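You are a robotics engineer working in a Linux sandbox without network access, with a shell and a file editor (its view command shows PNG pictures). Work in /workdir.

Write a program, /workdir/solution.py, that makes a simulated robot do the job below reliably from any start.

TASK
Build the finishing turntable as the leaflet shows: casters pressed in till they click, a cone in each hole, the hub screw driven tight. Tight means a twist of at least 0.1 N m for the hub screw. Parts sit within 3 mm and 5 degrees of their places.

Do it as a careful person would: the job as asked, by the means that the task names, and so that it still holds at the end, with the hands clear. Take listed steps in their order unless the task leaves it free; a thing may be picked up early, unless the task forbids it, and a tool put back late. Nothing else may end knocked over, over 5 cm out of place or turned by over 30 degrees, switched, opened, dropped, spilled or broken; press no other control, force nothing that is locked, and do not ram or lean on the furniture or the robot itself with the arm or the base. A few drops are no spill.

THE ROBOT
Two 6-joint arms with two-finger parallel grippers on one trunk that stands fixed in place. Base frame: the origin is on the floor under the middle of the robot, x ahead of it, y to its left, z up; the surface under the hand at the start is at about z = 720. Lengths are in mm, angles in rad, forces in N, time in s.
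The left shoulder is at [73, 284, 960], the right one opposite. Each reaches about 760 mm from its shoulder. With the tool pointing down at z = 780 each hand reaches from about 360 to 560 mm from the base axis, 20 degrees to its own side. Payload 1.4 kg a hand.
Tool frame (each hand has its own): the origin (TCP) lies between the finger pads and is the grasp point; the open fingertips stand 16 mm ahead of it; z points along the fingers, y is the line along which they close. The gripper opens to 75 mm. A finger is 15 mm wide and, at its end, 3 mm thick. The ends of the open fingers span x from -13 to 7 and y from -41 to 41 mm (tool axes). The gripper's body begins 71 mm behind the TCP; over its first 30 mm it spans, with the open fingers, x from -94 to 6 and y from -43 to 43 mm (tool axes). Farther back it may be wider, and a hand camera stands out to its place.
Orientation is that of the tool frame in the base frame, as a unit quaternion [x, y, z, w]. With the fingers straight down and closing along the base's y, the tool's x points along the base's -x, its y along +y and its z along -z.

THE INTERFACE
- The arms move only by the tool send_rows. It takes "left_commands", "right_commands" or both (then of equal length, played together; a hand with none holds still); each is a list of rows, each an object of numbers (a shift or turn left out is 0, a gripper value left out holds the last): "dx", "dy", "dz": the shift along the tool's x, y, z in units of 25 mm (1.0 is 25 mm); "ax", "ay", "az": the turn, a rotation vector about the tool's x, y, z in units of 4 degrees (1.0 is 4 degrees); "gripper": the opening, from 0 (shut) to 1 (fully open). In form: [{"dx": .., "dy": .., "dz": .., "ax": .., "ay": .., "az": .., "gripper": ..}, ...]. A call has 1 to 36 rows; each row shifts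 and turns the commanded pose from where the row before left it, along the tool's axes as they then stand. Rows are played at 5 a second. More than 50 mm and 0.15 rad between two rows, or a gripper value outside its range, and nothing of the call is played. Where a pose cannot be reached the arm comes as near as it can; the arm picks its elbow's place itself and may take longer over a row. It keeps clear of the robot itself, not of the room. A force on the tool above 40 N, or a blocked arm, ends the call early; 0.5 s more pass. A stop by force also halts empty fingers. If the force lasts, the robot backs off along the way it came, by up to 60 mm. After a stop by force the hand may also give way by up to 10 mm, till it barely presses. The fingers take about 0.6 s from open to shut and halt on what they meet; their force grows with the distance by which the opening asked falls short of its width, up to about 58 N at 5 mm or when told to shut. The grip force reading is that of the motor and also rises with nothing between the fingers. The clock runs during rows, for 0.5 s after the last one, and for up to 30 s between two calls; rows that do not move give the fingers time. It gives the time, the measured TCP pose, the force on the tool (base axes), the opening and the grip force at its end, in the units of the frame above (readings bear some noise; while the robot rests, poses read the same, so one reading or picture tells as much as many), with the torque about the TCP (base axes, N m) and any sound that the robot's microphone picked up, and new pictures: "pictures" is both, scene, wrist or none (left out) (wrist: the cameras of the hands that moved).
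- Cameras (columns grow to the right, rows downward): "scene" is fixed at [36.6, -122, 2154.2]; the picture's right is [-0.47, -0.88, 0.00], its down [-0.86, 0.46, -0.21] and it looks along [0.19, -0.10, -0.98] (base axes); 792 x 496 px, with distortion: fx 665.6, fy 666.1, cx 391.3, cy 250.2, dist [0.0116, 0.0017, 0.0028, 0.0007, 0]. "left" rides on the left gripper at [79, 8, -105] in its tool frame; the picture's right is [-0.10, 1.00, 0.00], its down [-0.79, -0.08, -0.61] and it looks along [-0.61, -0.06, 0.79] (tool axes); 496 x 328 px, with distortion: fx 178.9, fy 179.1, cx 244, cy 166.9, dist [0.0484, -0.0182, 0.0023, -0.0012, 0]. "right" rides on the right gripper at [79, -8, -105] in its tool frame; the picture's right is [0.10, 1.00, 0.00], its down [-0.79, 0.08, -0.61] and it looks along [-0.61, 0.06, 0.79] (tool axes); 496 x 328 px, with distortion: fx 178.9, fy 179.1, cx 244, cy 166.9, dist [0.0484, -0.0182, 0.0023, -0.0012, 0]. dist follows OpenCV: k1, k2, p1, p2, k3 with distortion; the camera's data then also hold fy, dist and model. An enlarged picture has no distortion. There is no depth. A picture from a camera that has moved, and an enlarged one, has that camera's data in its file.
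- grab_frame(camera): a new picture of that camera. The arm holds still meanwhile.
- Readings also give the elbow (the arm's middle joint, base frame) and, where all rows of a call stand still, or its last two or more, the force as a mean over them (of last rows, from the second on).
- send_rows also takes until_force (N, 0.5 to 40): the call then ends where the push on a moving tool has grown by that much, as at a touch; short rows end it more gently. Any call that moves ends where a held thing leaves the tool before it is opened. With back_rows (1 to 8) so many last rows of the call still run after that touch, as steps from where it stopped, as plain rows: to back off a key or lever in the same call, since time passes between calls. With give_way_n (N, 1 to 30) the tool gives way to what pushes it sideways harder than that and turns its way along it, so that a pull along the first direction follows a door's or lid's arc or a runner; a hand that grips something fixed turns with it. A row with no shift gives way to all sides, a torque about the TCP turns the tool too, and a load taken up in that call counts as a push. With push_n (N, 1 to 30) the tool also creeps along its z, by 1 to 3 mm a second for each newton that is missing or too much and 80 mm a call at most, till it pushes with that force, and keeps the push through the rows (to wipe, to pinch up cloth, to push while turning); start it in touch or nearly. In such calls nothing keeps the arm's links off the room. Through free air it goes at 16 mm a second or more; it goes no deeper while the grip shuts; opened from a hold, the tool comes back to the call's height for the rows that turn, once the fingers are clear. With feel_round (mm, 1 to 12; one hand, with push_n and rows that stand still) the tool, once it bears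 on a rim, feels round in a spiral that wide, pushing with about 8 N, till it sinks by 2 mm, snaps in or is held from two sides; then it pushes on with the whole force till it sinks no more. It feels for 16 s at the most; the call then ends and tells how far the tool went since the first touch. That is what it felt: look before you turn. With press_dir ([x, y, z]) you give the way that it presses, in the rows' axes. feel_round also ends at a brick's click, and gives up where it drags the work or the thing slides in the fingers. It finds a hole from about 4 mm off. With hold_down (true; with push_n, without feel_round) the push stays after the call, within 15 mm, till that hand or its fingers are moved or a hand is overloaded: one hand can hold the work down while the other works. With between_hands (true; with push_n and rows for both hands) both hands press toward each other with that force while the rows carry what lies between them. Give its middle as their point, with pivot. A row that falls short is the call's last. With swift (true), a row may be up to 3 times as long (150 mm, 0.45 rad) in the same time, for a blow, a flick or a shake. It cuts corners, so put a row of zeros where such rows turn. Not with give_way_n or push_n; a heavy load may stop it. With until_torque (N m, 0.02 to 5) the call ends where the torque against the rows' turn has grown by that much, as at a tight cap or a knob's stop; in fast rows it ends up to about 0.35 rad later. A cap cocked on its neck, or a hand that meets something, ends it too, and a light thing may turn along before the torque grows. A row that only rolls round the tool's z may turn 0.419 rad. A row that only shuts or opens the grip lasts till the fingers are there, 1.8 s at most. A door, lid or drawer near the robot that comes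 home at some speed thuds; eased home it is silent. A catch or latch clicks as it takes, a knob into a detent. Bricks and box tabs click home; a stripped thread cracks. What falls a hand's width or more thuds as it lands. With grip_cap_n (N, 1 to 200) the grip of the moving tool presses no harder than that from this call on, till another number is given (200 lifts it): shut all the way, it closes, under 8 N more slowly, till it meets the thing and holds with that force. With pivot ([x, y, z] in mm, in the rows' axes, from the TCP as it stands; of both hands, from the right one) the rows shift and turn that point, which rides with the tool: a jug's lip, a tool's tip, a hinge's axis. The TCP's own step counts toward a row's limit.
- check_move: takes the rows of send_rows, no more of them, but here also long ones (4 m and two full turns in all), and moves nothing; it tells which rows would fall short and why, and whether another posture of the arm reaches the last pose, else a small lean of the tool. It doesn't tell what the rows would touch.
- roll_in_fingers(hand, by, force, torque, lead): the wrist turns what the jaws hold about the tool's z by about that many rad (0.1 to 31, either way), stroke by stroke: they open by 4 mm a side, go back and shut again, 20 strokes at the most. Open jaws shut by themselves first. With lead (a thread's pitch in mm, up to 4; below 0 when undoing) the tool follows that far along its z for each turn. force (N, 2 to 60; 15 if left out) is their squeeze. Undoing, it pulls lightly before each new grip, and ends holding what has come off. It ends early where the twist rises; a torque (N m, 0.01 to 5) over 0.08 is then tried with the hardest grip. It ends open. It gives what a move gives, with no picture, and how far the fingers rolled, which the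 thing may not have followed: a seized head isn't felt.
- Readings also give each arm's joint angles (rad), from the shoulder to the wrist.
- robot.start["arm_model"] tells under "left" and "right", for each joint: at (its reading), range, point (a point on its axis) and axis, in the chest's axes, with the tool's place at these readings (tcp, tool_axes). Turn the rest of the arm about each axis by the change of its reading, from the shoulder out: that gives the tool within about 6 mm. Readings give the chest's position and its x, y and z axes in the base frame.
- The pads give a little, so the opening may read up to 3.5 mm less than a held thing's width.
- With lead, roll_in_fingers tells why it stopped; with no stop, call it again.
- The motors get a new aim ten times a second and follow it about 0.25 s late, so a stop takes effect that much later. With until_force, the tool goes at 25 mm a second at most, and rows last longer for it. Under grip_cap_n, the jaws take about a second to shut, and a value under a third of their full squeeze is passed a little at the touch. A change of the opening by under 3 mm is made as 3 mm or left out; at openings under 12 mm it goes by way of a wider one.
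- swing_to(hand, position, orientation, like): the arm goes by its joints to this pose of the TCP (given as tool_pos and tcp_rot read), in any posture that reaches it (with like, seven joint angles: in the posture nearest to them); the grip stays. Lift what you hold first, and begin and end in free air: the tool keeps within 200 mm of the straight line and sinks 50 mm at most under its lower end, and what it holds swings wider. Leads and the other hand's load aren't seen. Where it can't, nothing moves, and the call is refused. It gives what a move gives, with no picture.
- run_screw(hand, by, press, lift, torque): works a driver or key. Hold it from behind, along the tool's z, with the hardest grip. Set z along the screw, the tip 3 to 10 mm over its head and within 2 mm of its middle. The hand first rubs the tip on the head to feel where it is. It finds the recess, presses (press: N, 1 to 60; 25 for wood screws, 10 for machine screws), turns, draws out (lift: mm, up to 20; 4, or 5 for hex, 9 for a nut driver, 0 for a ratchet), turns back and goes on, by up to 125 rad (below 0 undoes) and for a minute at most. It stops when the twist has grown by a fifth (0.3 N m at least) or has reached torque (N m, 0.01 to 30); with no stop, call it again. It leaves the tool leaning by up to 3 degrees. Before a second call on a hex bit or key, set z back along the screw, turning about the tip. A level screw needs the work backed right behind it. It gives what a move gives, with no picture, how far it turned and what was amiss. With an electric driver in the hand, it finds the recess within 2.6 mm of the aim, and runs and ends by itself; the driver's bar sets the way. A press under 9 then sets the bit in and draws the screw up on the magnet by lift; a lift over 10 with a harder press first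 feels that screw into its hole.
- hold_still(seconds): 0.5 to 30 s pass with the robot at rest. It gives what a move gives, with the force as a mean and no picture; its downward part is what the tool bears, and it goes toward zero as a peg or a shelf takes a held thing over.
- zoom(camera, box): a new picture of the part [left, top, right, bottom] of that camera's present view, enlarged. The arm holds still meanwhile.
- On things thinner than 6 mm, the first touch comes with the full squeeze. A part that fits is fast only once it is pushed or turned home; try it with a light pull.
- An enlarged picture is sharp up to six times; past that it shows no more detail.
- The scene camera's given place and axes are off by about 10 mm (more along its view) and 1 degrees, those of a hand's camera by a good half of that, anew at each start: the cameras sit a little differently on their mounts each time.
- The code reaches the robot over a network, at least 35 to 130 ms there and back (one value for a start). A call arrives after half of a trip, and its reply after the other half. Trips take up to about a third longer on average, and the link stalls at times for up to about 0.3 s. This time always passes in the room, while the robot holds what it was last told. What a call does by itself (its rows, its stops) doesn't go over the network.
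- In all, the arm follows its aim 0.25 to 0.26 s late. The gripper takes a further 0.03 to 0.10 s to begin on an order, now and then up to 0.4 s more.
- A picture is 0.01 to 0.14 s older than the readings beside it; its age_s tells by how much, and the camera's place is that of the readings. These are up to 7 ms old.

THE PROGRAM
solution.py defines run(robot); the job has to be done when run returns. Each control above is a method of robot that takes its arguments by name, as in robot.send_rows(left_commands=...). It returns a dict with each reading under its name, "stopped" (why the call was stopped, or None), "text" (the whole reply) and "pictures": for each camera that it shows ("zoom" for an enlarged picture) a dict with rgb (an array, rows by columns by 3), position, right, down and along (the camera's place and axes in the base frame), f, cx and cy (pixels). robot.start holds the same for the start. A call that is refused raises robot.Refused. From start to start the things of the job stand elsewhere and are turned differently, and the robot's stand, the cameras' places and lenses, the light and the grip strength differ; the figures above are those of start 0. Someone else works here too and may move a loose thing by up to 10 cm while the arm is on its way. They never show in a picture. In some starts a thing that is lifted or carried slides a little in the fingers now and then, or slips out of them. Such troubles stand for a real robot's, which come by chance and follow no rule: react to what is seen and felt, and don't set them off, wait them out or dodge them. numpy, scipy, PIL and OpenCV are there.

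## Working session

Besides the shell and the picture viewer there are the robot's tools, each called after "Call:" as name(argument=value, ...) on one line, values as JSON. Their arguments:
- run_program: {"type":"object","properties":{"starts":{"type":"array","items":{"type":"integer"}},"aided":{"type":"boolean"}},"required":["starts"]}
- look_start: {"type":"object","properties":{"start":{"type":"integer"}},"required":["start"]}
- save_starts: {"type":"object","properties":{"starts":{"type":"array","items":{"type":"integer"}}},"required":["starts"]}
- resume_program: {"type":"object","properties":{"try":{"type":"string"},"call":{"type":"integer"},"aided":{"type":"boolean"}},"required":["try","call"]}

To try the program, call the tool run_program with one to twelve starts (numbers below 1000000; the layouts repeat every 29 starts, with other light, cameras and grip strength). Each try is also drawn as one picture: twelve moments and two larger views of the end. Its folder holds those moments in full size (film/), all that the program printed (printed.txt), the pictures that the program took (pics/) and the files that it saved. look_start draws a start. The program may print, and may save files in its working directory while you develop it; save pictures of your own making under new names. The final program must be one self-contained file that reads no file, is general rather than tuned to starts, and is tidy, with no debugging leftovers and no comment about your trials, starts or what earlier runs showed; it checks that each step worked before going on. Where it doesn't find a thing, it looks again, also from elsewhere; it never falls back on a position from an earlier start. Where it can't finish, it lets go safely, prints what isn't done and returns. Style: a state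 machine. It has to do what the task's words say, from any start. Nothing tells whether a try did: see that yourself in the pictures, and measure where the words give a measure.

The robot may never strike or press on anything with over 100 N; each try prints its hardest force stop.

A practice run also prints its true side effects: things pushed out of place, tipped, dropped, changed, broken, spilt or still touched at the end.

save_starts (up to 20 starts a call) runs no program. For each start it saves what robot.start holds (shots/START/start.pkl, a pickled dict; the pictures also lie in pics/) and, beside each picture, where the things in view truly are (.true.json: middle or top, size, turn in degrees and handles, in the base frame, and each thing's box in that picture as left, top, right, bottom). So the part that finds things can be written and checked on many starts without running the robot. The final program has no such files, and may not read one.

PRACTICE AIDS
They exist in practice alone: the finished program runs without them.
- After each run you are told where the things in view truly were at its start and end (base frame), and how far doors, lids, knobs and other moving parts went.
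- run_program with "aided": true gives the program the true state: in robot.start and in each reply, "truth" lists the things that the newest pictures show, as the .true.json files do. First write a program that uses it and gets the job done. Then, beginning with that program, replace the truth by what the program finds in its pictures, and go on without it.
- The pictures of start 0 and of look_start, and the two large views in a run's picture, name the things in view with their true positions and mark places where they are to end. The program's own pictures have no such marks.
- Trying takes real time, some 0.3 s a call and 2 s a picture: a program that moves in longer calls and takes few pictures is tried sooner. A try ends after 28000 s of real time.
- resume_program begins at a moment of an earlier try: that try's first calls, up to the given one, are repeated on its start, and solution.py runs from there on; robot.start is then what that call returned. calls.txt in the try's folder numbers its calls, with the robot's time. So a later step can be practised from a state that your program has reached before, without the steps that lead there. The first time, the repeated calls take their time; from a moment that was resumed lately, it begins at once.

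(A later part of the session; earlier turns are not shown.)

```bash
cd /workdir && sed -n '168,262p' src/c_view.py; sed -n '1,40p' src/d_shapes.py; cat src/e_calibration.py
```

```text
                parts.append(Edges.line(*ends, outward, int(length(ends[1] - ends[0]) / 5) + 1))
        return Edges.join(parts)

    def seen(self, view, T):
        """World points, their pixels and their outward normals in the picture."""
        world = carry(T, self.points)
        R = np.swapaxes(T[..., :3, :3], -1, -2)
        uv = view.project(world)
        along = unit(view.project(world + 0.1 * self.tangents @ R) - uv)
        normal = along[..., ::-1] * [1, -1]
        side = ((view.project(world + 0.1 * self.outward @ R) - uv) * normal).sum(-1)
        return world, uv, normal * np.where(side < 0, -1, 1)[..., None]


def edge_strength(inner, outer, contrast):
    """How much two neighbouring colours differ, relative to their brightness."""
    change = (outer - inner) / (outer + inner + 30.0)
    grey = change.mean(-1)
    tint = length(change - grey[..., None])
    return np.where(grey * contrast < 0, 0.15, 1.0) * np.sqrt(grey ** 2 + 1.5 * tint ** 2)


def find_edges(view, uv, normal, contrast, reach):
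    """Search along the normals; gives the offset (px) and strength of the likeliest edge."""
    steps = np.arange(-np.ceil(reach) - 1.5, np.ceil(reach) + 1.6, 0.5)
    colours = sample(view.smooth, uv[:, None] + normal[:, None] * steps[:, None])
    strength = edge_strength(colours[:, :-4], colours[:, 4:], contrast[:, None])
    slope = length(colours[:, 4:] - colours[:, :-4])
    offsets = steps[2:-2]
    peak = (slope[:, 1:-1] >= slope[:, :-2]) & (slope[:, 1:-1] >= slope[:, 2:])
    merit = peak * np.tanh(strength[:, 1:-1] / 0.15) * np.exp(-0.5 * (offsets[1:-1] / (0.7 * reach)) ** 2)
    best, rows = merit.argmax(1) + 1, np.arange(len(uv))
    before, at, after = slope[rows, best - 1], slope[rows, best], slope[rows, best + 1]
    fraction = np.clip(0.5 * (before - after) / np.minimum(before - 2 * at + after, -1e-6), -1, 1)
    return offsets[best] + 0.5 * fraction, strength[rows, best] * (merit.max(1) > 0)


def edge_score(edges, poses, view, gap_mm):
    """For each of many poses, how well the edges part different colours; hidden points count as fair."""
    world, uv, normal = edges.seen(view, poses)
    across = normal * np.maximum(gap_mm * view.scale(world), 1.0)[..., None]
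    strength = edge_strength(sample(view.smooth, uv - across), sample(view.smooth, uv + across), edges.contrast)
    return np.where(view.open_at(uv), np.tanh(strength / 0.2), 0.3).mean(-1)


class Fit:
    """A fitted pose, the information (6 x 6) that the pictures gave, the share of the shape's edge
    points that were in sight, their number to a view, and the share of them that met an edge."""

    def __init__(self, pose, information=np.zeros((6, 6)), in_sight=0.0, count=0, support=0.0):
        self.pose, self.information, self.in_sight, self.count, self.support = pose, information, in_sight, count, support


def spread_matrix(degrees, mm, axes=None):
    """Inverse covariance of a pose step with the given spreads, along the given axes."""
    weights = np.diag(1 / np.r_[np.radians(np.broadcast_to(degrees, 3)), np.broadcast_to(mm, 3)] ** 2)
    frame = np.kron(np.eye(2), np.eye(3) if axes is None else axes)
    return frame @ weights @ frame.T


def fit_pose(shape, start, views, prior, reaches=(3.0, 2.0, 1.2, 0.8), anchor=None):
    """Fit a shape's edges in the views, searching as far as the reaches (mm) in turn.
    The prior is an inverse covariance about the anchor pose (or the start)."""
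    T, anchor = start, start if anchor is None else anchor
    for reach_mm in reaches:
        rows, gaps, weights, widths, shares = [], [], [], [], []
        for view in views:
            edges = shape.edges(view, T)
            world, uv, normal = edges.seen(view, T)
            keep = view.open_at(uv)
            shares.append(keep.mean())
            if keep.sum() < 5:
                continue
            world, uv, normal = world[keep], uv[keep], normal[keep]
            scale = view.scale(world)
            reach = float(np.clip(reach_mm * np.median(scale), 1.5, 30))
            gap, strength = find_edges(view, uv, normal, edges.contrast[keep], reach)
            lateral = np.c_[normal, -(normal * (uv - view.centre)).sum(1) / view.focal]
            push = lateral @ view.pose[:3, :3].T * scale[:, None]
            noise = np.hypot(0.5, 0.15 * scale)
            rows.append(np.c_[np.cross(world - place(T), push), push] / noise[:, None])
            gaps.append(gap / noise)
            weights.append(np.tanh(strength / 0.07) ** 2)
            widths.append(np.maximum(0.35 * reach / noise, 1.0))
        if not rows:
            return Fit(T)
        J, gap, weight, width = (np.concatenate(v) for v in (rows, gaps, weights, widths))
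        step, pull = np.zeros(6), step_between(T, anchor)
        for slack in (2.0, 1.4, 1.0, 1.0):
            trust = 0.3 * weight / (1 + ((gap - J @ step) / (width * slack)) ** 2) ** 2
            information = J.T @ (J * trust[:, None])
            step = np.linalg.solve(information + prior, J.T @ (trust * gap) + prior @ pull)
        T = nudged(T, step)
    support = float(np.mean(weight * np.exp(-0.5 * ((gap - J @ step) / 1.3) ** 2)))
    return Fit(T, information, max(shares), len(gap) / len(rows), support)
# ---------------------------------------------------------------- shapes of the kit and the hand

TABLE = 720.0


def box_distance(points, low, high):
    outside = np.maximum(np.asarray(low) - points, points - np.asarray(high))
    return length(np.maximum(outside, 0)) + np.minimum(outside.max(-1), 0)


def pillar_distance(points, x, y, radius, low, high):
    flat = np.stack([np.hypot(points[..., 0] - x, points[..., 1] - y), points[..., 2]], -1)
    return box_distance(flat, (-1e3, low), (radius, high))


class Plate:
    """A flat wooden part with holes; its origin is the middle of its underside.
    Pillars and screw heads on it are given as x, y, radius and height of the top."""

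    def __init__(self, name, half, thickness, holes, hole_radius, pillars=()):
        self.name, self.half, self.thickness, self.pillars = name, half, thickness, pillars
        self.holes, self.hole_radius = np.array(holes, float).reshape(-1, 2), hole_radius
        self.turns = 6 if len(half) == 1 else 2
        if len(half) == 1:
            self.rim = ring(half[0], thickness, 40)
            self.outline = Edges.circle(half[0], thickness, 90, contrast=-1)
        else:
            self.rim = np.array([[a * half[0], b * half[1], thickness] for a, b in ((1, 1), (-1, 1), (-1, -1), (1, -1))])
            self.outline = Edges.join([Edges.line(a, b, unit((a + b) * [1, 1, 0]), 20, -1)
                                       for a, b in zip(self.rim, np.roll(self.rim, -1, 0))])
        self.all_edges = Edges.join([self.outline] + [Edges.circle(hole_radius, thickness, 16, hole, 1)
                                                      for hole in self.holes])
        self.extent, self.middle = length(self.rim).max() + 10, np.array([[0, 0, thickness / 2]])
        self.spheres = np.c_[ring(half[0] - thickness / 2, thickness / 2, 36), np.full(36, thickness / 2)]

    def hole(self, index):
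        return np.r_[self.holes[index], self.thickness]

    def turned_like(self, T, other):
        """Of the poses that look the same as T, the one nearest to the other."""
# ---------------------------------------------------------------- calibration of the arms

def gravity_torques(points, axes, tool):
    """Torque (N m) of the links' weight about each joint."""
    hand = points[..., 4, :] + 70 * tool[..., :3, 2]
    middles = [(points[..., k, :] + points[..., k + 1, :]) / 2 for k in (1, 2, 3)] + [points[..., 4, :], hand]
    torques = np.zeros(points.shape[:-1])
    for last, (middle, mass) in enumerate(zip(middles, (1.47, 0.98, 0.47, 0.4, 0.6)), 2):
        moment = np.cross(middle[..., None, :] - points[..., :last, :], [0, 0, -9.81e-3 * mass])
        torques[..., :last] += (moment * axes[..., :last, :]).sum(-1)
    return torques


class Calibration:
    """Where the hands and their cameras truly are, learnt from pictures of the wooden plates.

    Per arm: joint offsets, sag under gravity, gear play, the stand's tilt and shift, and the
    camera's turn and shift on its mount. Each resting place of a plate is solved for as well."""

    MEAN = np.r_[np.zeros(6), 0, .0007, .001, .01, .015, 0, -.003, -.002, -.0005, -.001, -.001, -.001,
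                 0, -.01, 0, np.zeros(9)]
    SPREAD = np.r_[.012, .012, .012, .06, .03, .05, 1e-6, .001, .002, .007, .012, 1e-6, np.full(6, .0008),
                   .007, .006, 1e-6, 12, 6, 8, np.full(3, .008), np.full(3, 8.0)]
    SIZE = len(MEAN)
    JOINT_NOISE = 0.0007

    def __init__(self, mounts):
        self.nominal = mounts
        self.values = {hand: self.MEAN.copy() for hand in SIDES}
        self.fingers = {}
        self.spots, self.sightings, self.latest = [], [], {}

    def mount(self, hand):
        return nudged(self.nominal[hand], self.values[hand][24:])

    def tool_in_camera(self, hand):
        T = inverse(self.mount(hand))
        return placed(T, self.fingers.get(hand, place(T)))

    def find_fingers(self, hand, views):
        """Measure where the fingers are in front of their camera; tells whether their edges were found."""
        views = [view.alone() for view in views]
        start = inverse(self.mount(hand))
        across = np.arange(-14, 14.1, 1.4)
        offsets = grid(across, across, [0.0]) + np.arange(-28, 28.1, 4)[:, None, None] * unit(place(start))
        poses = shift(*offsets.reshape(-1, 3).T) @ start
        scores = sum(edge_score(FINGERS.edges(view, start), poses, view, 1.2) for view in views)
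        fit = fit_pose(FINGERS, poses[scores.argmax()], views, spread_matrix(0.3, 8), (2.0, 1.2, 0.8, 0.5), start)
        if fit.support > 0.55:
            self.fingers[hand] = place(fit.pose)
        return fit.support > 0.55

    def frames(self, hand, q, play):
        value, side = self.values[hand], SIDES[hand]
        torques = gravity_torques(*joint_frames(side, q))
        points, axes, flange = joint_frames(side, q + value[:6] + value[6:12] * torques + value[12:18] * play)
        stand = nudged(shift(*shoulder(side)), value[18:24]) @ shift(*-shoulder(side))
        return carry(stand, points), axes @ stand[:3, :3].T, stand @ flange, torques

    def camera(self, hand, q, play):
        return self.frames(hand, q, play)[2] @ self.mount(hand)

    def tool(self, hand, q, play=0.0):
        return self.camera(hand, q, play) @ self.tool_in_camera(hand)

    def joints(self, hand, T, rounds=4):
        """The joint readings at which the tool truly has the pose(s) T."""
        side = SIDES[hand]
        q = joints_for(side, T)
        for _ in range(rounds):
            q = joints_for(side, T @ inverse(self.tool(hand, q)) @ forward(side, q))
        return q

    def slack(self, hand):
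        """How much farther the joints must be read to have moved, owing to their play."""
        return -self.values[hand][12:18]

    def locate(self, view):
        view.pose = self.camera(view.hand, view.q, view.play)
        view.tool = view.pose @ self.tool_in_camera(view.hand)
        margin = 1.0 if view.hand in self.fingers else 4.0
        view.clear = 1 - view.paint(view.blank(), FINGERS.hulls(view.tool, view.opening, margin))

    def add(self, view, plate, fit):
        """Note a sighting of a plate that lies on the table."""
        if plate not in self.latest:
            self.latest[plate] = len(self.spots)
            self.spots.append(fit.pose)
        spot = self.spots[self.latest[plate]]
        pose, frame = plate.turned_like(fit.pose, spot), np.kron(np.eye(2), view.pose[:3, :3])
        if length(step_between(spot, pose)[:3]) < 0.8:
            self.sightings.append([view.hand, view.q, view.play, self.latest[plate], inverse(view.pose) @ pose,
                                   frame.T @ fit.information @ frame])

    def split_moved(self):
        """Give a plate a new resting place if its sightings jump at some time; tells whether one did."""
        for plate, spot in self.latest.items():
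            own = [s for s in self.sightings if s[3] == spot]
            poses = np.array([self.camera(*s[:3]) @ s[4] for s in own])
            jumps = length(np.diff(place(poses), axis=0))
            if len(own) > 1 and jumps.max() > 14:
                self.latest[plate] = len(self.spots)
                self.spots.append(poses[-1])
                for sighting in own[jumps.argmax() + 1:]:
                    sighting[3] = self.latest[plate]
                return True
        return False

    def _arm_equations(self, hand, start):
        sightings = [s for s in self.sightings if s[0] == hand]
        if not sightings:
            return
        plays = np.array([s[2] for s in sightings])
        frames = zip(*self.frames(hand, np.array([s[1] for s in sightings]), plays))
        mount = self.mount(hand)
        for (_, _, play, spot, seen, information), (points, axes, flange, torques) in zip(sightings, frames):
            camera = flange @ mount
            implied = camera @ seen

            def turning(about, through):
                return np.c_[about, np.cross(about, place(implied) - through)].T

            def moving(along):
                return np.r_[np.zeros((3, 3)), along]

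            joints, R = turning(axes, points), flange[:3, :3]
            J = np.c_[joints, joints * torques, joints * play, turning(np.eye(3), points[0]), moving(np.eye(3)),
                      turning(R.T, place(camera)), moving(R), -np.eye(6)]
            frame = np.kron(np.eye(2), camera[:3, :3])
            information = frame @ information @ frame.T
            noise = self.JOINT_NOISE ** 2 * joints @ joints.T + np.diag([1e-6] * 3 + [0.04] * 3)
            weight = information @ np.linalg.inv(np.eye(6) + noise @ information)
            gap = step_between(self.spots[spot], implied)
            yield np.r_[start:start + self.SIZE, 2 * self.SIZE + 6 * spot + np.arange(6)], J, weight, gap

    def solve(self):
        count = 2 * self.SIZE + 6 * len(self.spots)
        for strictness in (0, 0, 0.01, 0.1, 1, 1):
            H, g = np.zeros((count, count)), np.zeros(count)

            def add(columns, J, weight, gap):
                H[np.ix_(columns, columns)] += J.T @ weight @ J
                g[columns] -= J.T @ weight @ gap

            for start, hand in zip((0, self.SIZE), SIDES):
                own = start + np.arange(self.SIZE)
                add(own, np.eye(self.SIZE), np.diag(self.SPREAD ** -2), self.values[hand] - self.MEAN)
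                if hand in self.fingers:
                    tcp = carry(self.mount(hand), self.fingers[hand][None])[0]
                    J = np.c_[np.cross(np.eye(3), tcp - place(self.mount(hand))).T, np.eye(3)]
                    add(own[24:], J, np.eye(3) / 0.8 ** 2, tcp)
                for columns, J, weight, gap in self._arm_equations(hand, start):
                    add(columns, J, weight / (1 + gap @ weight @ gap / 15 * strictness), gap)
            for spot, pose in enumerate(self.spots):
                gap = np.r_[np.cross([0, 0, 1], pose[:3, 2]), 0, 0, pose[2, 3] - TABLE]
                add(2 * self.SIZE + 6 * spot + np.arange(6), np.eye(6), spread_matrix((0.03, 0.03, 90), (300, 300, 0.1)), gap)
            step = np.linalg.solve(H, g)
            for start, hand in zip((0, self.SIZE), SIDES):
                self.values[hand] += step[start:start + self.SIZE]
            self.spots = [nudged(pose, s) for pose, s in zip(self.spots, step[2 * self.SIZE:].reshape(-1, 6))]
        if self.split_moved():
            self.solve()
```

```bash
cd /workdir && cat src/f_plates.py src/g_arm.py
```

```text
# ---------------------------------------------------------------- finding the wooden plates

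def find_holes(view, height):
    """Dark round spots in wood, as rows of x, y and radius on a level plane."""
    red = view.smooth[..., 0]
    size = int(np.clip(26 * view.scale(view.at_height(view.size / 2, height)), 25, 121)) | 1
    around = cv2.morphologyEx(red, cv2.MORPH_CLOSE, np.ones((size, size), np.uint8))
    dark = ((red < 0.66 * around) & (around > 50) & (view.clear > 0)).astype(np.uint8)
    holes = []
    for contour in cv2.findContours(dark, cv2.RETR_LIST, cv2.CHAIN_APPROX_NONE)[0]:
        if not 8 <= len(contour) <= 4 * size:
            continue
        rim = view.at_height(contour[:, 0], height)[:, :2]
        middle = (rim.min(0) + rim.max(0)) / 2
        radii = length(rim - middle)
        radius = radii.mean() + 0.5 / view.scale(np.r_[middle, height])
        if 2.5 < radius < 11.5 and radii.std() < 0.22 * radius:
            holes.append(np.r_[middle, radius])
    return np.array(holes).reshape(-1, 3)


def match_holes(plate, holes, least):
    """Ways to lay a plate's hole pattern on found holes: (pattern indices, found holes, heading, middle)."""
    found = holes[abs(holes[:, 2] / plate.hole_radius - 1) < 0.3]
    if not least <= len(found) <= 40:
        return []
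    spots, pattern = found[:, 0] + 1j * found[:, 1], plate.holes[:, 0] + 1j * plate.holes[:, 1]
    i, j = np.triu_indices(len(spots), 1)
    a, b = np.nonzero(~np.eye(len(pattern), dtype=bool))
    factor = (spots[j] - spots[i])[:, None] / (pattern[b] - pattern[a])
    middle = spots[i][:, None] - factor * pattern[a]
    fits = abs(abs(factor) - 1) < 0.14
    factor, middle = factor[fits], middle[fits]
    gaps = abs((middle[:, None] + factor[:, None] * pattern)[..., None] - spots)
    near = gaps.min(2) < 7.0
    matches = []
    for k in np.argsort(-(near * (1 - gaps.min(2) / 30)).sum(1)):
        if near[k].sum() < least or len(matches) == 3:
            break
        if all(abs(middle[k] - other[3]) > 20 for other in matches):
            matches.append((np.nonzero(near[k])[0], found[gaps[k].argmin(1)[near[k]]], np.angle(factor[k]), middle[k]))
    return matches


def find_plate(plate, view, holes, height, spread=(4.0, 15.0)):
    """The best fit of a plate whose underside is at about the given height, or None."""
    best = None
    prior = spread_matrix((spread[0], spread[0], 60), (100, 100, spread[1]))
    for indices, found, heading, middle in match_holes(plate, holes, 4):
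        pixels = view.project(np.c_[found[:, :2], np.full(len(found), height + plate.thickness)])
        level = T = leaning([middle.real, middle.imag, height], np.degrees(heading), 0)
        points = np.array([plate.hole(index) for index in indices])
        for _ in range(4):
            gap = (pixels - view.project(carry(T, points))).ravel()
            J = np.array([(view.project(carry(nudged(T, 1e-4 * e), points)) - pixels).ravel() + gap
                          for e in np.eye(6)]).T / 1e-4
            T = nudged(T, np.linalg.solve(J.T @ J + prior, J.T @ gap + prior @ step_between(T, level)))
        square = len(plate.half) == 2 and plate.half[0] == plate.half[1]
        for angle in (0, 60, 120) if square else (0,):
            start = T @ turn(2, np.radians(angle))
            fit = fit_pose(plate, start, [view], prior, (2.5, 1.5, 1.0), level @ turn(2, np.radians(angle)))
            if fit.in_sight > 0.45 and fit.support > 0.55 and (best is None or fit.support > best.support):
                best = fit
    return best


LEVEL = spread_matrix((0.05, 0.05, 30), (30, 30, 0.1))


def find_outline(plate, views, ignored, height, headings):
    """A plate's fit at the likeliest of some headings, told by its outline against the table, or None.
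    The ignored cells of the coarse raster speak neither for nor against it."""
    seen, bare = from_above(views, height + plate.thickness, BARE)
    wooden = np.where((seen > 0.05) & ~ignored, 1 - 2 * bare, 0).astype(np.float32)
    span = COARSE.cell * np.arange(-34, 35)
    trials = []
    for heading in headings:
        depth = plate.distance(carry(turn(2, -np.radians(heading)), grid(span, span, plate.middle[:, 2]))).reshape(len(span), -1)
        inside, around = depth < -2, (depth > 4) & (depth < 20)
        match = cv2.filter2D(wooden, -1, (inside / inside.sum() - around / around.sum()).astype(np.float32))
        cell = np.unravel_index(match.argmax(), match.shape)
        trials.append((match.max(), leaning([*(COARSE.LOW + COARSE.cell * np.array(cell)), height], heading, 0)))
    match, start = max(trials, key=lambda trial: trial[0])
    fits = [fit_pose(plate, start @ turn(2, angle), views, LEVEL, (8.0, 4.0, 2.0, 1.2)) for angle in (0, np.pi)]
    return max(fits, key=lambda fit: fit.support) if match > 0.7 else None


def cone_votes(view, poses):
    """How yellow (-1 to 1; 0 if hidden) a view is where cones would stand at these poses."""
    uv = view.project(carry(poses, np.r_[ring(9, 15, 8), ring(6, 24, 6), ring(2, 33, 3)]))
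    return (view.open_at(uv) * (2 * sample(view.colours()[..., YELLOW].copy(), uv) - 1)).mean(-1)


def turn_platter(view, T, filled):
    """The platter's pose, turned to suit the cones and empty holes that a view shows;
    filled tells in which holes cones are expected."""
    angles = np.arange(0, 360, 1.5)
    turned = T @ turn(2, np.radians(angles))
    poses = turned @ shift(*PLATTER.hole(0))
    cones = cone_votes(view, poses @ shift(z=-8))
    holes = edge_score(Edges.circle(PLATTER.hole_radius, 0, 16, contrast=1), poses, view.without_yellow(), 1.3) - 0.3
    away = np.minimum(angles, 360 - angles)
    merit = -0.15 * np.minimum(away / 15, 1) - 0.15 * np.minimum(away / 60, 1.5)
    for k, full in enumerate(filled):
        merit += np.roll(np.maximum(cones * (1 if full else 0.6), holes * (0.6 if full else 1)), -k * len(angles) // 6)
    return turned[merit.argmax()]


def find_driver(views):
    """The poses of the driver's block and of the driver standing in it, or None."""
    bars = []
    for view in views:
        maps = view.colours()
        beside_green = cv2.dilate((maps[..., GREEN] > 0.7).astype(np.uint8), disc(view.focal / 18))
        rows, columns = np.nonzero(maps[..., RED] * beside_green * view.clear)
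        if len(rows) > 3:
            bars.append((view, view.at_height([np.median(columns), np.median(rows)], DRIVER.REST + DRIVER.BAR[:, 2].mean())))
    if not bars:
        return None
    views, bar = [view for view, _ in bars], np.median([point for _, point in bars], axis=0)
    across = np.arange(-45, 46, 3.0)
    spots = grid(bar[0] + across, bar[1] + across, [TABLE], range(0, 180, 10))
    poses = leaning(spots[:, :3], spots[:, 3], 0)
    scores = np.zeros(len(poses))
    for heading in range(0, 180, 10):
        some = spots[:, 3] == heading
        scores[some] = sum(edge_score(BLOCK.edges(view, placed(poses[some][0], bar * [1, 1, 0] + [0, 0, TABLE])), poses[some], view, 3.0)
                           for view in views)
    block = fit_pose(BLOCK, poses[scores.argmax()], views, LEVEL, (5.0, 3.0, 1.5, 1.0))
    away = place(block.pose) - bar
    start = leaning([*place(block.pose)[:2], DRIVER.REST], np.degrees(np.arctan2(away[1], away[0])), 0)
    driver = fit_pose(DRIVER, start, views, spread_matrix((0.5, 0.5, 10), 0.5))
    return (block.pose, driver.pose) if block.support > 0.35 else None


def pin(view, shape, pose, others):
    """Shift a view's camera so that it shows a shape at its pose; other things help to find it."""
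    across = np.arange(-7, 7.1, 0.7)
    moves = shift(*(grid(across, across, [0]) @ view.pose[:3, :3].T).T)
    scores = sum(edge_score(thing.edges(view, T), moves @ T, view, 0.8) for thing, T in [(shape, pose), *others])
    view.pose = inverse(moves[scores.argmax()]) @ view.pose
    fit = fit_pose(shape, pose, [view], spread_matrix(1, (2, 2, 0.3), view.pose[:3, :3]), (2.0, 1.2, 0.8, 0.6))
    view.pose = shift(*(carry(pose, shape.middle) - carry(fit.pose, shape.middle))[0]) @ view.pose
    return fit.support


def find_bit(views, guess, span):
    """The pose of the driver's bit, up to a span (mm) off the guess, and how well the views bear it out."""
    lines = []
    for view in views:
        sight = unit((place(guess) - view.eye) * [1, 1, 0])
        poses = np.array([nudged(guess, np.r_[sight * np.radians(lean), np.cross([0, 0, offset], sight)])
                          for offset, lean in grid(np.arange(-span, span, 0.4), np.arange(-4, 4.1, 0.4))])
        start = poses[edge_score(SHAFT.edges(view, guess), poses, view, 0.6).argmax()]
        lines.append(fit_pose(SHAFT, start, [view], spread_matrix(1, (3, 3, 0.1)), (1.5, 1, 0.6)))
    information = spread_matrix(4, (10, 10, 0.01)) + sum(line.information for line in lines)
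    pose = nudged(guess, np.linalg.solve(information, sum(line.information @ step_between(guess, line.pose) for line in lines)))
    poses = pose @ shift(z=np.arange(-span, span, 0.4))
    pose = poses[sum(edge_score(BIT.edges(view, pose), poses, view, 0.8) for view in views).argmax()]
    pose = fit_pose(BIT, pose, views, spread_matrix(0.01, (0.01, 0.01, 2)), (1.5, 1, 0.6)).pose
    return pose, min(line.support for line in lines)
# ---------------------------------------------------------------- moving an arm

class Trouble(Exception):
    """A step didn't work out; the text says what was seen or felt."""


class NoWay(Trouble):
    """A move wasn't begun, as there is no way for it."""


def read_pose(reply, hand):
    T = placed(np.eye(4), reply[f"{hand}_tool_pos"])
    T[:3, :3] = Rotation.from_quat(reply[f"{hand}_tcp_rot"]).as_matrix()
    return T


def row_between(A, B):
    """The row that takes the commanded pose from A to B."""
    step = step_between(np.eye(4), inverse(A) @ B)
    return dict(zip(("ax", "ay", "az", "dx", "dy", "dz"), np.r_[np.degrees(step[:3]) / 4, step[3:] / 25].tolist()))


def eased(span):
    """Fractions of a move that starts and ends gently; span is its length in full-speed rows."""
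    count = int(np.ceil(max(1.5 * span, 2.2 * np.sqrt(span), 1)))
    return (1 - np.cos(np.pi * np.arange(1, count + 1) / count)) / 2


def straight(A, B, pace=40.0):
    """Poses, one to a row, on the straight way from A to B."""
    step = step_between(A, B)
    return np.array([nudged(A, part * step) for part in eased(max(length(step[3:]) / pace, length(step[:3]) / 0.12))])


class Arm:
    """One arm. Friction leaves each joint short of its order by a lag, and a force on the tool bends
    the soft joints; the orders make up for both."""

    LEAST_LAG = np.array([0.008, 0.0055, 0.008, 0.011, 0.013, 0.0125])
    LAG_BY_TORQUE = np.array([0, 0.0018, 0.0012, 0.0045, 0.010, 0])
    DROOP = np.array([0, 0.00055, 0.0002, 0, 0, 0])
    STIFFNESS = np.array([100.0, 100.0, 115.0, 13.0, 13.0, 13.0])
    FULL_OPENING = 75.0
    LIFT, STEERING = 1, [1, 3, 4]

    def __init__(self, robot, hand, calibration):
        self.robot, self.hand, self.side, self.calibration = robot, hand, SIDES[hand], calibration
        self.lens = robot.start["pictures"][hand]
        self.held, self.sounds = None, []
        self.read(robot.start)
        self.order, self.anchored = self.q, False

    def read(self, reply):
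        self.reply = reply
        self.q = np.delete(reply[f"{self.hand}_joint angles"], 2)
        self.opening = reply[f"{self.hand}_grip_width"]
        self.sounds += [reply["heard"]] if reply.get("heard") else []

    def jacobian(self, q, point):
        """How a point (tool axes) turns and shifts with each joint, one joint to a row."""
        points, axes, tool = joint_frames(self.side, q)
        return np.concatenate([axes, np.cross(axes, carry(tool, np.array([point], float)) - points)], -1)

    def torques(self, q, force, point):
        """Joint torques (N m) that exert a force (base axes) at a point (tool axes)."""
        return 1e-3 * self.jacobian(q, point)[..., 3:] @ force

    def bearing(self, q):
        """Joint torques that bear the held thing."""
        return self.torques(q, [0, 0, self.held.shape.weight], self.held.middle) if self.held else np.zeros(6)

    def strain(self, q):
        """How far the orders must lie from the joints to hold them still, and by how much friction makes them lag."""
        weight, bearing = gravity_torques(*joint_frames(self.side, q)), self.bearing(q)
        return bearing / self.STIFFNESS - self.DROOP * weight, self.LEAST_LAG + self.LAG_BY_TORQUE * abs(weight - bearing)

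    def sag(self, q):
        return -self.calibration.values[self.hand][6:12] * self.bearing(q)

    def play(self, q):
        return np.tanh((self.order - q - self.strain(q)[0]) / 0.004)

    def tool(self, q, play=0.0):
        return self.calibration.tool(self.hand, q + self.sag(q), play)

    @property
    def pose(self):
        return self.tool(self.q, self.play(self.q))

    def joints(self, T):
        q = self.calibration.joints(self.hand, T)
        return q - self.sag(q)

    def swing(self, q):
        T = forward(self.side, q)
        self.read(self.robot.swing_to(hand=self.hand, position=place(T).tolist(), like=np.insert(q, 2, 0).tolist(),
                                      orientation=Rotation.from_matrix(T[:3, :3]).as_quat().tolist()))
        self.order, self.anchored = q, True

    def reorder(self, order):
        """Give a nearby order outright. Rows only shift the last command, which strays from the orders
        after a stop and when the arm is nearly straight."""
        try:
            self.swing(np.clip(order, JOINT_LOW, JOINT_HIGH))
        except self.robot.Refused:
            self.anchored = True
            self.send([order] * 2)

    def anchor(self):
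        if not self.anchored:
            self.reorder(self.order)

    def rows(self, orders):
        rows, last = [], self.order
        for order in orders:
            step = step_between(forward(self.side, last), forward(self.side, order))
            count = int(max(length(step[3:]) / 47, length(step[:3]) / 0.143)) + 1
            poses = forward(self.side, np.linspace(last, order, count + 1))
            rows += [row_between(A, B) for A, B in zip(poses, poses[1:])]
            last = order
        return rows

    def send(self, orders, opening=None):
        """Play joint orders, one to a row."""
        orders = np.clip(orders, JOINT_LOW, JOINT_HIGH)
        rows = self.rows(orders)
        if opening is not None:
            rows[0]["gripper"] = float(np.clip(opening / self.FULL_OPENING, 0, 1))
        for first in range(0, len(rows), 36):
            self.read(self.robot.send_rows(**{f"{self.hand}_commands": rows[first:first + 36]}))
            reasons = [value for key, value in self.reply.items() if value and (key == "stopped" or "out of reach" in key)]
            if reasons:
                self.order, self.anchored = self.q + self.strain(self.q)[0], False
                raise Trouble(f"the {self.hand} arm was stopped: {reasons[0]}")
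        self.order = orders[-1]

    def orders_along(self, path):
        """Orders that take the joints truly along a path of joint angles."""
        slack, first = self.calibration.slack(self.hand), self.strain(self.q)[0]
        held, order, orders = self.q - slack * self.play(self.q), self.order - first, []
        for q, strain, lag in zip(path, *self.strain(np.array(path))):
            moving, sense = abs(q - held) > 0.0006, np.sign(q - held)
            if not orders:
                orders.append(np.where(moving, held + 0.8 * (lag + slack) * sense, order) + first)
            order, held = np.where(moving, q + (lag + slack) * sense, order), np.where(moving, q, held)
            orders.append(order + strain)
        return orders

    def follow(self, path, opening=None, still=2):
        self.anchor()
        orders = self.orders_along(path)
        self.send(orders + orders[-1:] * still, opening)

    def move(self, T, pace=40.0, opening=None, still=2):
        poses = straight(self.pose, T, pace)
        path = self.joints(poses).clip(JOINT_LOW, JOINT_HIGH)
        if length(place(self.tool(path)) - place(poses)).max() > 5:
            raise NoWay(f"the {self.hand} arm doesn't reach far enough")
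        self.follow(path, opening, still)

    def rest(self, rows=1, opening=None):
        self.anchor()
        self.send([self.order] * rows, opening)

    def relax(self):
        """Take the strain out of the joints where they stand."""
        self.reorder(self.q + self.strain(self.q)[0])

    def creep(self, step, rows=1, share=1.0):
        """Move some joints by a small step, allowing for a share of their lag, or for as much as they are
        already taut. The other joints are eased, so that friction holds them."""
        self.anchor()
        strain, lag = self.strain(self.q)
        gap, sense = self.order - self.q - strain, np.sign(step)
        taut = sense * (gap * sense).clip(share * lag, 2.2 * lag) + self.calibration.slack(self.hand) * (sense - self.play(self.q))
        start = self.q + strain + np.where(sense == 0, gap.clip(-0.5 * lag, 0.5 * lag), taut)
        self.send(start + np.outer(np.r_[np.linspace(0, 1, rows + 1)[rows < 2:], 1, 1], step))

    def steer(self, target, point, tolerances, rounds=5):
        """Bring a point of the tool to a target by the shoulder's lift and two joints of the wrist,
        till the share of each is within its tolerance (mm)."""
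        for _ in range(rounds):
            J, step = self.jacobian(self.q, point)[self.STEERING, 3:], np.zeros(6)
            needed = np.linalg.solve(J @ J.T + 100 * np.eye(3), J @ (target - place(self.pose @ shift(*point))))
            step[self.STEERING] = np.where(abs(needed) * length(J) > tolerances, needed.clip(-0.04, 0.04), 0)
            if not step.any():
                break
            self.creep(step, share=0.7)

    def sinking(self, point):
        """The way that a point of the tool goes for each mm that the shoulder alone sinks it, and the shoulder's turn for that."""
        way = self.jacobian(self.q, point)[self.LIFT, 3:]
        return way / -way[2], 1 / -way[2]

    def sink(self, point, depth, beyond=0.0, rows=4):
        """Lower a point of the tool by the shoulder alone, which keeps truly to its arc, and turn it that much (rad) beyond."""
        self.creep(np.eye(6)[self.LIFT] * (self.sinking(point)[1] * depth + beyond), rows)

    def press(self, force, point, seconds=1.0):
        """Push with a force (base axes) at a point of the tool that already bears on something."""
        strain = self.torques(self.q, np.array(force, float), point) / self.STIFFNESS
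        self.send(self.order + np.outer(np.r_[eased(5 * seconds / 1.5), 1], strain))

    def look(self, target, radius):
        """An enlarged picture of the surroundings of a point."""
        camera = self.pose @ inverse(self.calibration.tool_in_camera(self.hand))
        local = carry(inverse(camera), np.array([target], float))[0]
        size = np.array(self.lens["rgb"].shape[1::-1])
        half = np.clip(self.lens["f"] * radius / local[2], size[1] / 12, size[1] / 2) * size / size[1]
        middle = np.clip(local[:2] / local[2] * self.lens["f"] + [self.lens["cx"], self.lens["cy"]], half, size - half)
        return self.picture(np.r_[middle - half, middle + half])

    def picture(self, box):
        picture = self.robot.zoom(camera=self.hand, box=[float(edge) for edge in box])["pictures"]["zoom"]
        shown = picture_pose(picture) @ inverse(self.calibration.nominal[self.hand])
        q = self.q if length(place(shown) - place(forward(self.side, self.q))) < 1.5 else joints_for(self.side, shown)
        view = View(picture, self.hand, q + self.sag(q), self.play(q), self.opening)
        self.calibration.locate(view)
        return view
```

```bash
cd /workdir && cat src/h_scene.py src/i_parts.py
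```

```text
# ---------------------------------------------------------------- what lies where

class Thing:
    """A shape at a pose; the agreement tells how well the pictures bore it out."""

    def __init__(self, shape, pose, agreement=1.0):
        self.shape, self.pose, self.agreement = shape, pose, agreement

    @property
    def middle(self):
        return carry(self.pose, self.shape.middle)[0]

    def hulls(self):
        return self.shape.hulls(self.pose)

    def distance(self, points):
        return self.shape.distance(carry(inverse(self.pose), points))


class Seat(Thing):
    """A part's place on a plate. Its foot lies at a point of the plate's axes, and meets the rim of its
    hole that much higher (entry); so much of the seated part is out of sight (buried)."""

    def __init__(self, scene, shape, plate, foot, entry, buried=0.0):
        self.scene, self.shape, self.plate, self.foot, self.entry, self.buried = scene, shape, plate, foot, entry, buried

    @property
    def pose(self):
        return self.scene.fixtures[self.plate].pose @ shift(*self.foot)

    @property
    def mouth(self):
        """The part's pose as it meets the rim."""
        return self.pose @ shift(z=self.entry)

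    def edges(self, view, T):
        edges = self.shape.edges(view, T)
        return edges[edges.points[:, 2] > self.buried - 0.1]

    def is_filled(self, views):
        """Whether views, placed in this seat's axes, show the part in its place."""
        fit = fit_pose(self, np.eye(4), views, spread_matrix(4, 3), (4.0, 2.5, 1.5, 1.0, 0.6))
        offset = length(carry(fit.pose, self.shape.middle) - self.shape.middle)[0]
        coloured = self.shape is not CONE or max(cone_votes(view, fit.pose) for view in views) > 0.3
        return coloured and offset < 2.8 and tilt_of(fit.pose) < 6 and fit.support > 0.35


class Laden:
    """A plate with parts in its seats. All of them hide edges, and cones add their outlines."""

    def __init__(self, plate, seats):
        self.plate, self.seats = plate, seats

    def edges(self, view, T):
        hidden, parts = view.blank(), []

        def shown(edges, outside=0.0):
            _, uv, normal = edges.seen(view, T)
            return edges[hidden[view.index(uv + outside * normal)] == 0]

        standing = [(seat.shape.hulls(T @ shift(*seat.foot))[0], seat) for seat in self.seats]
        standing += [(hull, None) for hull in self.plate.hulls(T)[1:]]
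        for hull, seat in sorted(standing, key=lambda pair: length(pair[0].mean(0) - view.eye)):
            if view.scale(hull).max() < 50:
                view.paint(hidden, [hull])
                if seat and seat.shape is CONE:
                    parts.append(shown(seat.edges(view, T @ shift(*seat.foot)).shifted(seat.foot), 2.0))
        return Edges.join(parts + [shown(self.plate.all_edges)])


class Raster:
    """A square grid over the table; rows run along x and columns along y."""

    LOW, HIGH = np.array([100.0, -880.0]), np.array([900.0, 720.0])

    def __init__(self, cell):
        self.cell = cell
        self.shape = tuple(((self.HIGH - self.LOW) / cell).astype(int))

    def points(self, z):
        return grid(*[low + self.cell * np.arange(n) for low, n in zip(self.LOW, self.shape)], [z]).reshape(self.shape + (3,))

    def index(self, points):
        cells = np.clip(np.rint((points[..., :2] - self.LOW) / self.cell), 0, np.array(self.shape) - 1).astype(int)
        return cells[..., 0], cells[..., 1]

    def fill(self, image, points, value):
        corners = np.rint((points[:, 1::-1] - self.LOW[::-1]) / self.cell * 8).astype(np.int32)
        return cv2.fillConvexPoly(image, cv2.convexHull(corners), float(value), shift=3)

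    def seen_from(self, view, image, z):
        """The image, laid out level at height z, as the view's camera would see it."""
        axes = np.array([[0, self.cell, self.LOW[0]], [self.cell, 0, self.LOW[1]], [0, 0, z]]) - np.outer(view.eye, [0, 0, 1])
        lens = np.array([[view.focal, 0, view.centre[0]], [0, view.focal, view.centre[1]], [0, 0, 1]])
        return cv2.warpPerspective(image, lens @ view.pose[:3, :3].T @ axes, view.rgb.shape[1::-1], flags=cv2.INTER_NEAREST)


FINE, COARSE = Raster(1.0), Raster(4.0)


def disc(radius):
    return cv2.getStructuringElement(cv2.MORPH_ELLIPSE, (2 * int(round(radius)) + 1,) * 2)


def from_above(views, z, colour):
    """For each cell of the coarse raster at height z: how well it is seen, and the vote for a colour."""
    points = COARSE.points(z)
    seen, votes = np.zeros(COARSE.shape), np.zeros(COARSE.shape)
    for view in views:
        uv, scale = view.project(points), view.scale(points)
        weight = view.open_at(uv) * (scale < 50) * np.minimum(scale, 1.5) * unit(view.eye - points)[..., 2] ** 4
        seen += weight
        votes += weight * sample(view.colours()[..., colour].copy(), uv)
    return seen, votes / np.maximum(seen, 1e-9)


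class Scene:
    """The wooden things and the driver (fixtures), the loose parts, and the parts already fitted."""

    SHELF, SHOULDER = ((-200, -600, 826), (184, 600, 915)), (60, 300, 60, 826, 1010)

    def __init__(self):
        self.fixtures, self.loose, self.fitted, self.arms = {}, [], [], {}
        self.ground = np.full(FINE.shape, TABLE, np.float32)
        self.crowded, self.clutter = np.zeros(COARSE.shape, bool), np.full(COARSE.shape, TABLE)
        self.littered, self.wall = self.crowded, Raster.LOW[1]

    def distance(self, points, skip=()):
        """How far points are from everything but the things to skip; exact only up to 50 mm."""
        nearest = np.minimum.reduce([points[..., 2] - self.clutter[COARSE.index(points)], points[..., 1] - self.wall,
                                     box_distance(points, *self.SHELF), pillar_distance(abs(points), *self.SHOULDER)])
        low, high = points.reshape(-1, 3).min(0), points.reshape(-1, 3).max(0)
        for thing in [*self.fixtures.values(), *self.loose, *self.fitted, *self.arms.values()]:
            middle, reach = thing.middle, thing.shape.extent + 50
            if thing not in skip and box_distance(middle, low, high) < reach:
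                close = ((points - middle) ** 2).sum(-1) < reach ** 2
                nearest[close] = np.minimum(nearest[close], thing.distance(points[close]))
        return nearest

    def set_fixture(self, shape, pose):
        self.fixtures.setdefault(shape, Thing(shape, pose)).pose = pose
        self.lay_ground()

    def remove(self, thing):
        self.loose = [part for part in self.loose if part is not thing]
        self.fixtures.pop(thing.shape, None)
        self.lay_ground()

    def lay_ground(self):
        """Lay out the heights at which parts can rest."""
        self.ground[:] = TABLE
        for thing in sorted(self.fixtures.values(), key=lambda thing: thing.middle[2]):
            thing.shape.emboss(self.ground, thing.pose)

    def covered(self, things, margin):
        """The cells of the coarse raster that lie under these things or within a margin of them."""
        mask = np.zeros(COARSE.shape, np.uint8)
        for hull in (hull for thing in things for hull in thing.hulls()):
            COARSE.fill(mask, hull, 1)
        return cv2.dilate(mask, disc(margin / COARSE.cell)) > 0

    def map_clutter(self, views):
        """Mark as crowded all that is neither table nor kit: the floor, the wall, the leaflet and other kits.
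        The deeper in such a patch, the taller it may be. Mark as littered all that isn't bare table."""
        littered = (from_above(views, TABLE + 8, BARE)[1] < 0.6) & ~self.covered(self.fixtures.values(), 16)
        self.littered = cv2.morphologyEx(littered.astype(np.uint8), cv2.MORPH_OPEN, np.ones((2, 2))) > 0
        seen, brown = from_above(views, TABLE + 5, BROWN)
        foreign = (((brown < 0.35) | (seen < 0.01)) & ~self.covered(self.fixtures.values(), 12)).astype(np.uint8)
        broad = cv2.morphologyEx(foreign, cv2.MORPH_OPEN, disc(6))
        self.crowded = cv2.morphologyEx(broad, cv2.MORPH_CLOSE, disc(10)) > 0
        self.crowded &= ~self.covered(self.fixtures.values(), 12)
        near, far = COARSE.index(np.array([[290, 0], [560, 0]]))[0]
        standing = self.crowded.astype(np.uint8)
        standing[:near] = standing[near]
        depth = COARSE.cell * cv2.distanceTransform(standing, cv2.DIST_L2, 5)
        self.clutter = TABLE + np.minimum(45 * cv2.dilate(standing, disc(1)) + 2 * depth, 300)
        self.wall = COARSE.LOW[1] + COARSE.cell * np.median(standing[near:far].argmin(1)) - 75

    def has_room_near(self, point):
        return not self.crowded[COARSE.index(point + ring(70, 0, 8))].all()

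    def free_spots(self, part, near, count):
        """Roomy spots on the table for a part, well spread, and the nearer to a point the better."""
        others = [thing for thing in [*self.fixtures.values(), *self.loose] if thing is not part]
        taken = self.crowded | self.covered(others, 0) | self.littered & ~self.covered([part], 12)
        room = COARSE.cell * cv2.distanceTransform((~taken).astype(np.uint8), cv2.DIST_L2, 5)
        points = COARSE.points(TABLE)
        spare = room - part.shape.extent
        fit = (spare > 0) & (points[..., 0] > 270) & (points[..., 0] < 600) & (abs(points[..., 1]) < 560)
        points, merit = points[fit], (np.minimum(spare, 60) - 0.08 * length(points - near))[fit]
        spots = []
        while len(points) and len(spots) < count:
            spots.append(points[merit.argmax(), :2])
            apart = length(points[:, :2] - spots[-1]) > 90
            points, merit = points[apart], merit[apart]
        return np.array(spots).reshape(-1, 2)

    def ground_at(self, points):
        return self.ground[FINE.index(points)]

    def dropped(self, solid, spots):
        """Poses of a part let down onto the ground; a spot is its middle's x and y, its heading and its tilt."""
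        poses = leaning(np.c_[spots[:, :2], np.zeros(len(spots))], spots[:, 2], spots[:, 3]) @ shift(z=-solid.height / 2)
        skin = carry(poses, solid.skin)
        poses[:, 2, 3] += (self.ground_at(skin) - skin[..., 2]).max(1)
        return poses

    def holes(self):
        plates = [thing for thing in self.fixtures.values() if isinstance(thing.shape, Plate)]
        spots = [carry(t.pose, np.array([(x, y, 0) for x, y, *_ in [*t.shape.holes, *t.shape.pillars]])) for t in plates]
        return np.concatenate(spots + [np.zeros((0, 3))])[:, :2]
# ---------------------------------------------------------------- finding the small parts

class Evidence:
    """What one view says for and against a part at each pixel (in per cent), given the fixtures."""

    ODD = DARK + 1

    def __init__(self, view, scene):
        self.view = view
        plates = [thing for thing in scene.fixtures.values() if isinstance(thing.shape, Plate)]
        maps = view.colours([thing.hulls()[:1] for thing in plates])
        self.floor = np.full(view.rgb.shape[:2], TABLE, np.int16)
        for z in np.r_[np.arange(TABLE + 3, 800, 3), np.arange(800, min(view.eye[2] - 20, scene.ground.max()), 10)]:
            self.floor[FINE.seen_from(view, scene.ground, z) >= z] = z
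        plain = np.maximum(maps[..., BARE], maps[..., WOOD] * (1 - maps[..., STEEL]) * (1 - maps[..., YELLOW]))
        self.votes = np.dstack([200 * maps[..., :self.ODD] - 100, 30 - 40 * plain]).astype(np.int8)
        self.free = view.clear.copy()
        self.free[:2], self.free[-2:], self.free[:, :2], self.free[:, -2:] = 0, 0, 0, 0
        for thing in scene.fixtures.values():
            self.explain(thing.hulls()[1:] if thing in plates else thing.hulls(), 2.0)
        for thing in scene.fitted:
            self.explain(thing.hulls())

    def explain(self, hulls, margin=1.0):
        """Pixels within these outlines no longer speak for or against another part."""
        for hull in hulls:
            scale = self.view.scale(hull.mean(0))
            if scale < 50:
                self.free[cv2.dilate(self.view.paint(self.view.blank(), [hull]), disc(margin * scale)) > 0] = 0

    def sees(self, point, slack=0.0):
        uv = self.view.project(point)
        return bool(self.view.scale(point) < 50 and (uv > -slack).all() and (uv < self.view.size + slack).all())

    def worth(self, point):
        """How well this view shows a point."""
        row, column = self.view.index(self.view.project(point))
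        shown = self.sees(point, -15 * self.view.scale(point)) and self.view.clear[row, column] and self.floor[row, column] < point[2] + 5
        return self.view.scale(point) * unit(self.view.eye - point)[2] * (1.0 if shown else 0.3)

    def weigh(self, solid, poses):
        """The area (mm2) that speaks for each of many poses less that against it, and the area that tells."""
        view = self.view
        eyes = carry(inverse(poses), view.eye[None])[:, 0]
        back = unit(eyes - solid.middle)
        facing = back @ solid.normals.T
        local = carry(inverse(view.pose) @ poses, solid.points)
        uv = local[..., :2] * (view.focal / np.maximum(local[..., 2:], 1)) + view.centre
        row, column = view.index(uv)
        height = poses[:, 2, :3] @ solid.points.T + poses[:, 2, 3:]
        weight = np.maximum(facing, 0) * solid.areas_seen(eyes) * self.free[row, column] * (height > self.floor[row, column] - 2)
        votes = self.votes[row, column, solid.colours] / 100
        if solid.metal:
            mirrored = 2 * facing * (poses[:, 2, :3] @ solid.normals.T) - (poses[:, 2, :3] * back).sum(1)[:, None]
            dim, odd = (mirrored < 0.2) & (solid.colours != DARK), self.votes[row, column, self.ODD] / 100
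            votes = np.where(dim, np.maximum(odd, 0.5 * votes) / 0.4, np.maximum(votes, 2 * odd - 0.9))
            weight = weight * np.where(dim, 0.4, 1)
        return (weight * votes).sum(-1), weight.sum(-1)

    def seeds(self, colour):
        """Points on the ground under unexplained patches of a colour."""
        patches = ((self.votes[..., colour] > -20) & (self.free > 0)).astype(np.uint8)
        patches = cv2.morphologyEx(patches, cv2.MORPH_CLOSE, disc(1))
        count, labels, stats, middles = cv2.connectedComponentsWithStats(patches)
        for label in range(1, count):
            pixels = np.argwhere(labels == label)[:, ::-1] if stats[label, 4] >= 6 else None
            if pixels is None:
                continue
            points = self.view.at_height(pixels, self.floor[labels == label][:, None] + 12)
            area = len(pixels) / self.view.scale(points.mean(0)) ** 2
            if 20 < area < 3500:
                cells = np.unique(np.rint((points - points.mean(0))[:, :2] / 30), axis=0, return_inverse=True)[1].ravel()
                for cell in np.nonzero(np.bincount(cells) > len(points) * min(150 / area, 0.3))[0]:
                    yield points[cells == cell].mean(0)

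    def halo(self, thing):
        """The share of a part's surroundings that has the part's colour too."""
        scale = self.view.scale(thing.middle)
        inside = self.view.paint(self.view.blank(), thing.hulls())
        around = (cv2.dilate(inside, disc(6 * scale)) > cv2.dilate(inside, disc(2.5 * scale))) & (self.free > 0)
        return (self.votes[..., thing.shape.colour][around] > 0).sum(), around.sum()


class Guess(Thing):
    """A part's likeliest pose near a point. Its gain is the area that speaks for it, edges included,
    and its agreement that area's share of the whole."""

    RESTING, PROPPED = spread_matrix((0.3, 0.3, 15), (3, 3, 1)), spread_matrix(12, 3)

    def __init__(self, solid, seed, eye, scene, evidence):
        evidence = sorted((e for e in evidence if e.sees(seed, 10)), key=lambda e: -e.worth(seed))
        self.shape, self.scene, self.evidence, self.gain, self.agreement = solid, scene, evidence[:4], 0.0, 0.0
        level = np.ptp(scene.ground_at(seed + np.r_[ring(solid.extent / 2, 0, 12), ring(0.8 * solid.extent, 0, 20)])) < 2
        tilts = solid.rests if level else sorted({*solid.rests, *range(20, 180, 28)})
        turns = np.concatenate([grid([0] if tilt % 180 == 0 else range(0, 360, 30), [tilt]) for tilt in tilts])
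        holes = scene.holes()
        starts = [np.array([*hole, 0, 0]) for hole in holes[length(holes - seed[:2]) < 25]]
        starts += [self.centred(seed, eye, 0, 0, [[0, 0, solid.height]])]
        spots = np.array([self.centred(seed, eye, *turned, solid.bulk) for turned in turns] + starts)
        gains = self.rate(scene.dropped(solid, spots))[0]
        if gains.max() > 0:
            order = [k for k in np.argsort(-gains) if (gains[spots[:, 3] == spots[k, 3]] > gains[k]).sum() < 3]
            chosen = {*order[:6], *np.nonzero(spots[:, 3] % 180 == 0)[0]}
            self.gain, self.pose, self.edge_gain = max((self.polish(spots[k], level) for k in chosen), key=lambda trial: trial[0])
            self.review()

    def centred(self, seed, eye, heading, tilt, mark):
        """The spot at which a part so turned has a mark (in its own axes) on the line from the eye to the seed."""
        pose = self.scene.dropped(self.shape, np.array([[*seed[:2], heading, tilt]]))[0]
        mark, middle = carry(pose, np.r_[mark, self.shape.middle])
        return np.r_[(seed + (eye - seed) * (mark - seed)[2] / (eye - seed)[2] + middle - mark)[:2], heading, tilt]

    def rate(self, poses):
        gain, area, total = np.zeros(len(poses)), np.zeros(len(poses)), 1e-9
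        for evidence in self.evidence:
            weight = min(evidence.view.scale(place(poses[0])), 3.0)
            more, seen = evidence.weigh(self.shape, poses)
            gain, area, total = gain + weight * more, area + weight * seen, total + weight
        resting = abs(tilt_of(poses)[:, None] - self.shape.rests).min(1) < 2
        return (gain - np.where(resting, 0, 0.06) * area) / total, area / total

    def polish(self, spot, level):
        """Improve a spot by colour and then by edges; gives the gain, the pose and the edges' part of the gain."""
        moves = np.r_[np.zeros((1, 4)), np.diag([1, 1, 4, 0 if level else 3]), np.diag([-1, -1, -4, 0 if level else -3])]
        for size in (4, 4, 4, 2, 2, 2, 1, 1, 1):
            gains = self.rate(self.scene.dropped(self.shape, spot + size * moves))[0]
            spot = spot + size * moves[gains.argmax()]
        prior = self.RESTING if spot[3] in self.shape.rests else self.PROPPED
        fit = fit_pose(self.shape, self.scene.dropped(self.shape, spot[None])[0], [e.view for e in self.evidence[:2]], prior,
                       (2.5, 1.5, 1.0))
        edge_gain = 5 * fit.count * (fit.support - 0.35)
        return self.rate(fit.pose[None])[0][0] + edge_gain, fit.pose, edge_gain

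    def review(self):
        (gain,), (area,) = self.rate(self.pose[None])
        alike, around = np.sum([evidence.halo(self) for evidence in self.evidence] + [(0, 1)], 0)
        self.gain = gain + min(self.edge_gain, max(gain, 0)) - area * 1.5 * max(alike / around - 0.1, 0)
        self.agreement = self.gain / (area + 0.015 * self.shape.areas.sum())


def relocate(scene, part, view, span=9.0):
    """Fit a part anew in a view that may show it some millimetres off. Gives its pose, or None if
    neither colour nor edges bear it out; a part that is mostly hidden keeps its pose."""
    evidence, solid = Evidence(view, scene), part.shape
    across = np.linspace(-span, span, 15)
    offsets = grid(across, across, [0]) @ view.pose[:3, :3].T
    poses = shift(*offsets.T) @ part.pose
    gain, area = evidence.weigh(solid, poses)
    whole = solid.areas.sum() / 4
    merit = gain / whole + edge_score(solid.edges(view, part.pose), poses, view, 1.0) - 0.1 * (length(offsets) / span) ** 2
    if np.median(area) < 0.25 * whole:
        return part.pose
    fit = fit_pose(solid, poses[merit.argmax()], [view], spread_matrix((1, 1, 8), (3, 3, 1.5)), (1.8, 1.2, 0.8, 0.6), part.pose)
    (gain,), (area,) = evidence.weigh(solid, fit.pose[None])
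    return fit.pose if area < 0.3 * whole or gain > -0.2 * area or fit.support > 0.4 else None


def find_parts(scene, evidence, wanted, near, radius):
    """The parts that best explain the views, at most so many of each kind as wanted."""
    guesses, found = [], []
    for colour in {solid.colour for solid in wanted}:
        seeds = []
        for seed, eye in ((seed, e.view.eye) for e in evidence for seed in e.seeds(colour)):
            if length((seed - near)[:2]) < radius and not scene.crowded[COARSE.index(seed)] \
                    and all(length((seed - other)[:2]) > 9 for other in seeds):
                seeds.append(seed)
                guesses += [Guess(solid, seed, eye, scene, evidence) for solid in wanted if solid.colour == colour]
    while True:
        guesses = [guess for guess in guesses
                   if guess.agreement > 0.15 and wanted[guess.shape] > sum(part.shape is guess.shape for part in found)]
        if not guesses:
            return found
        best = max(guesses, key=lambda guess: guess.gain * guess.agreement)
        found.append(best)
        for one in best.evidence:
            one.explain(best.hulls())
        guesses = [guess for guess in guesses if best.distance(guess.middle[None])[0] > 3]
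        for guess in guesses:
            if length(guess.middle - best.middle) < 80:
                guess.review()
```

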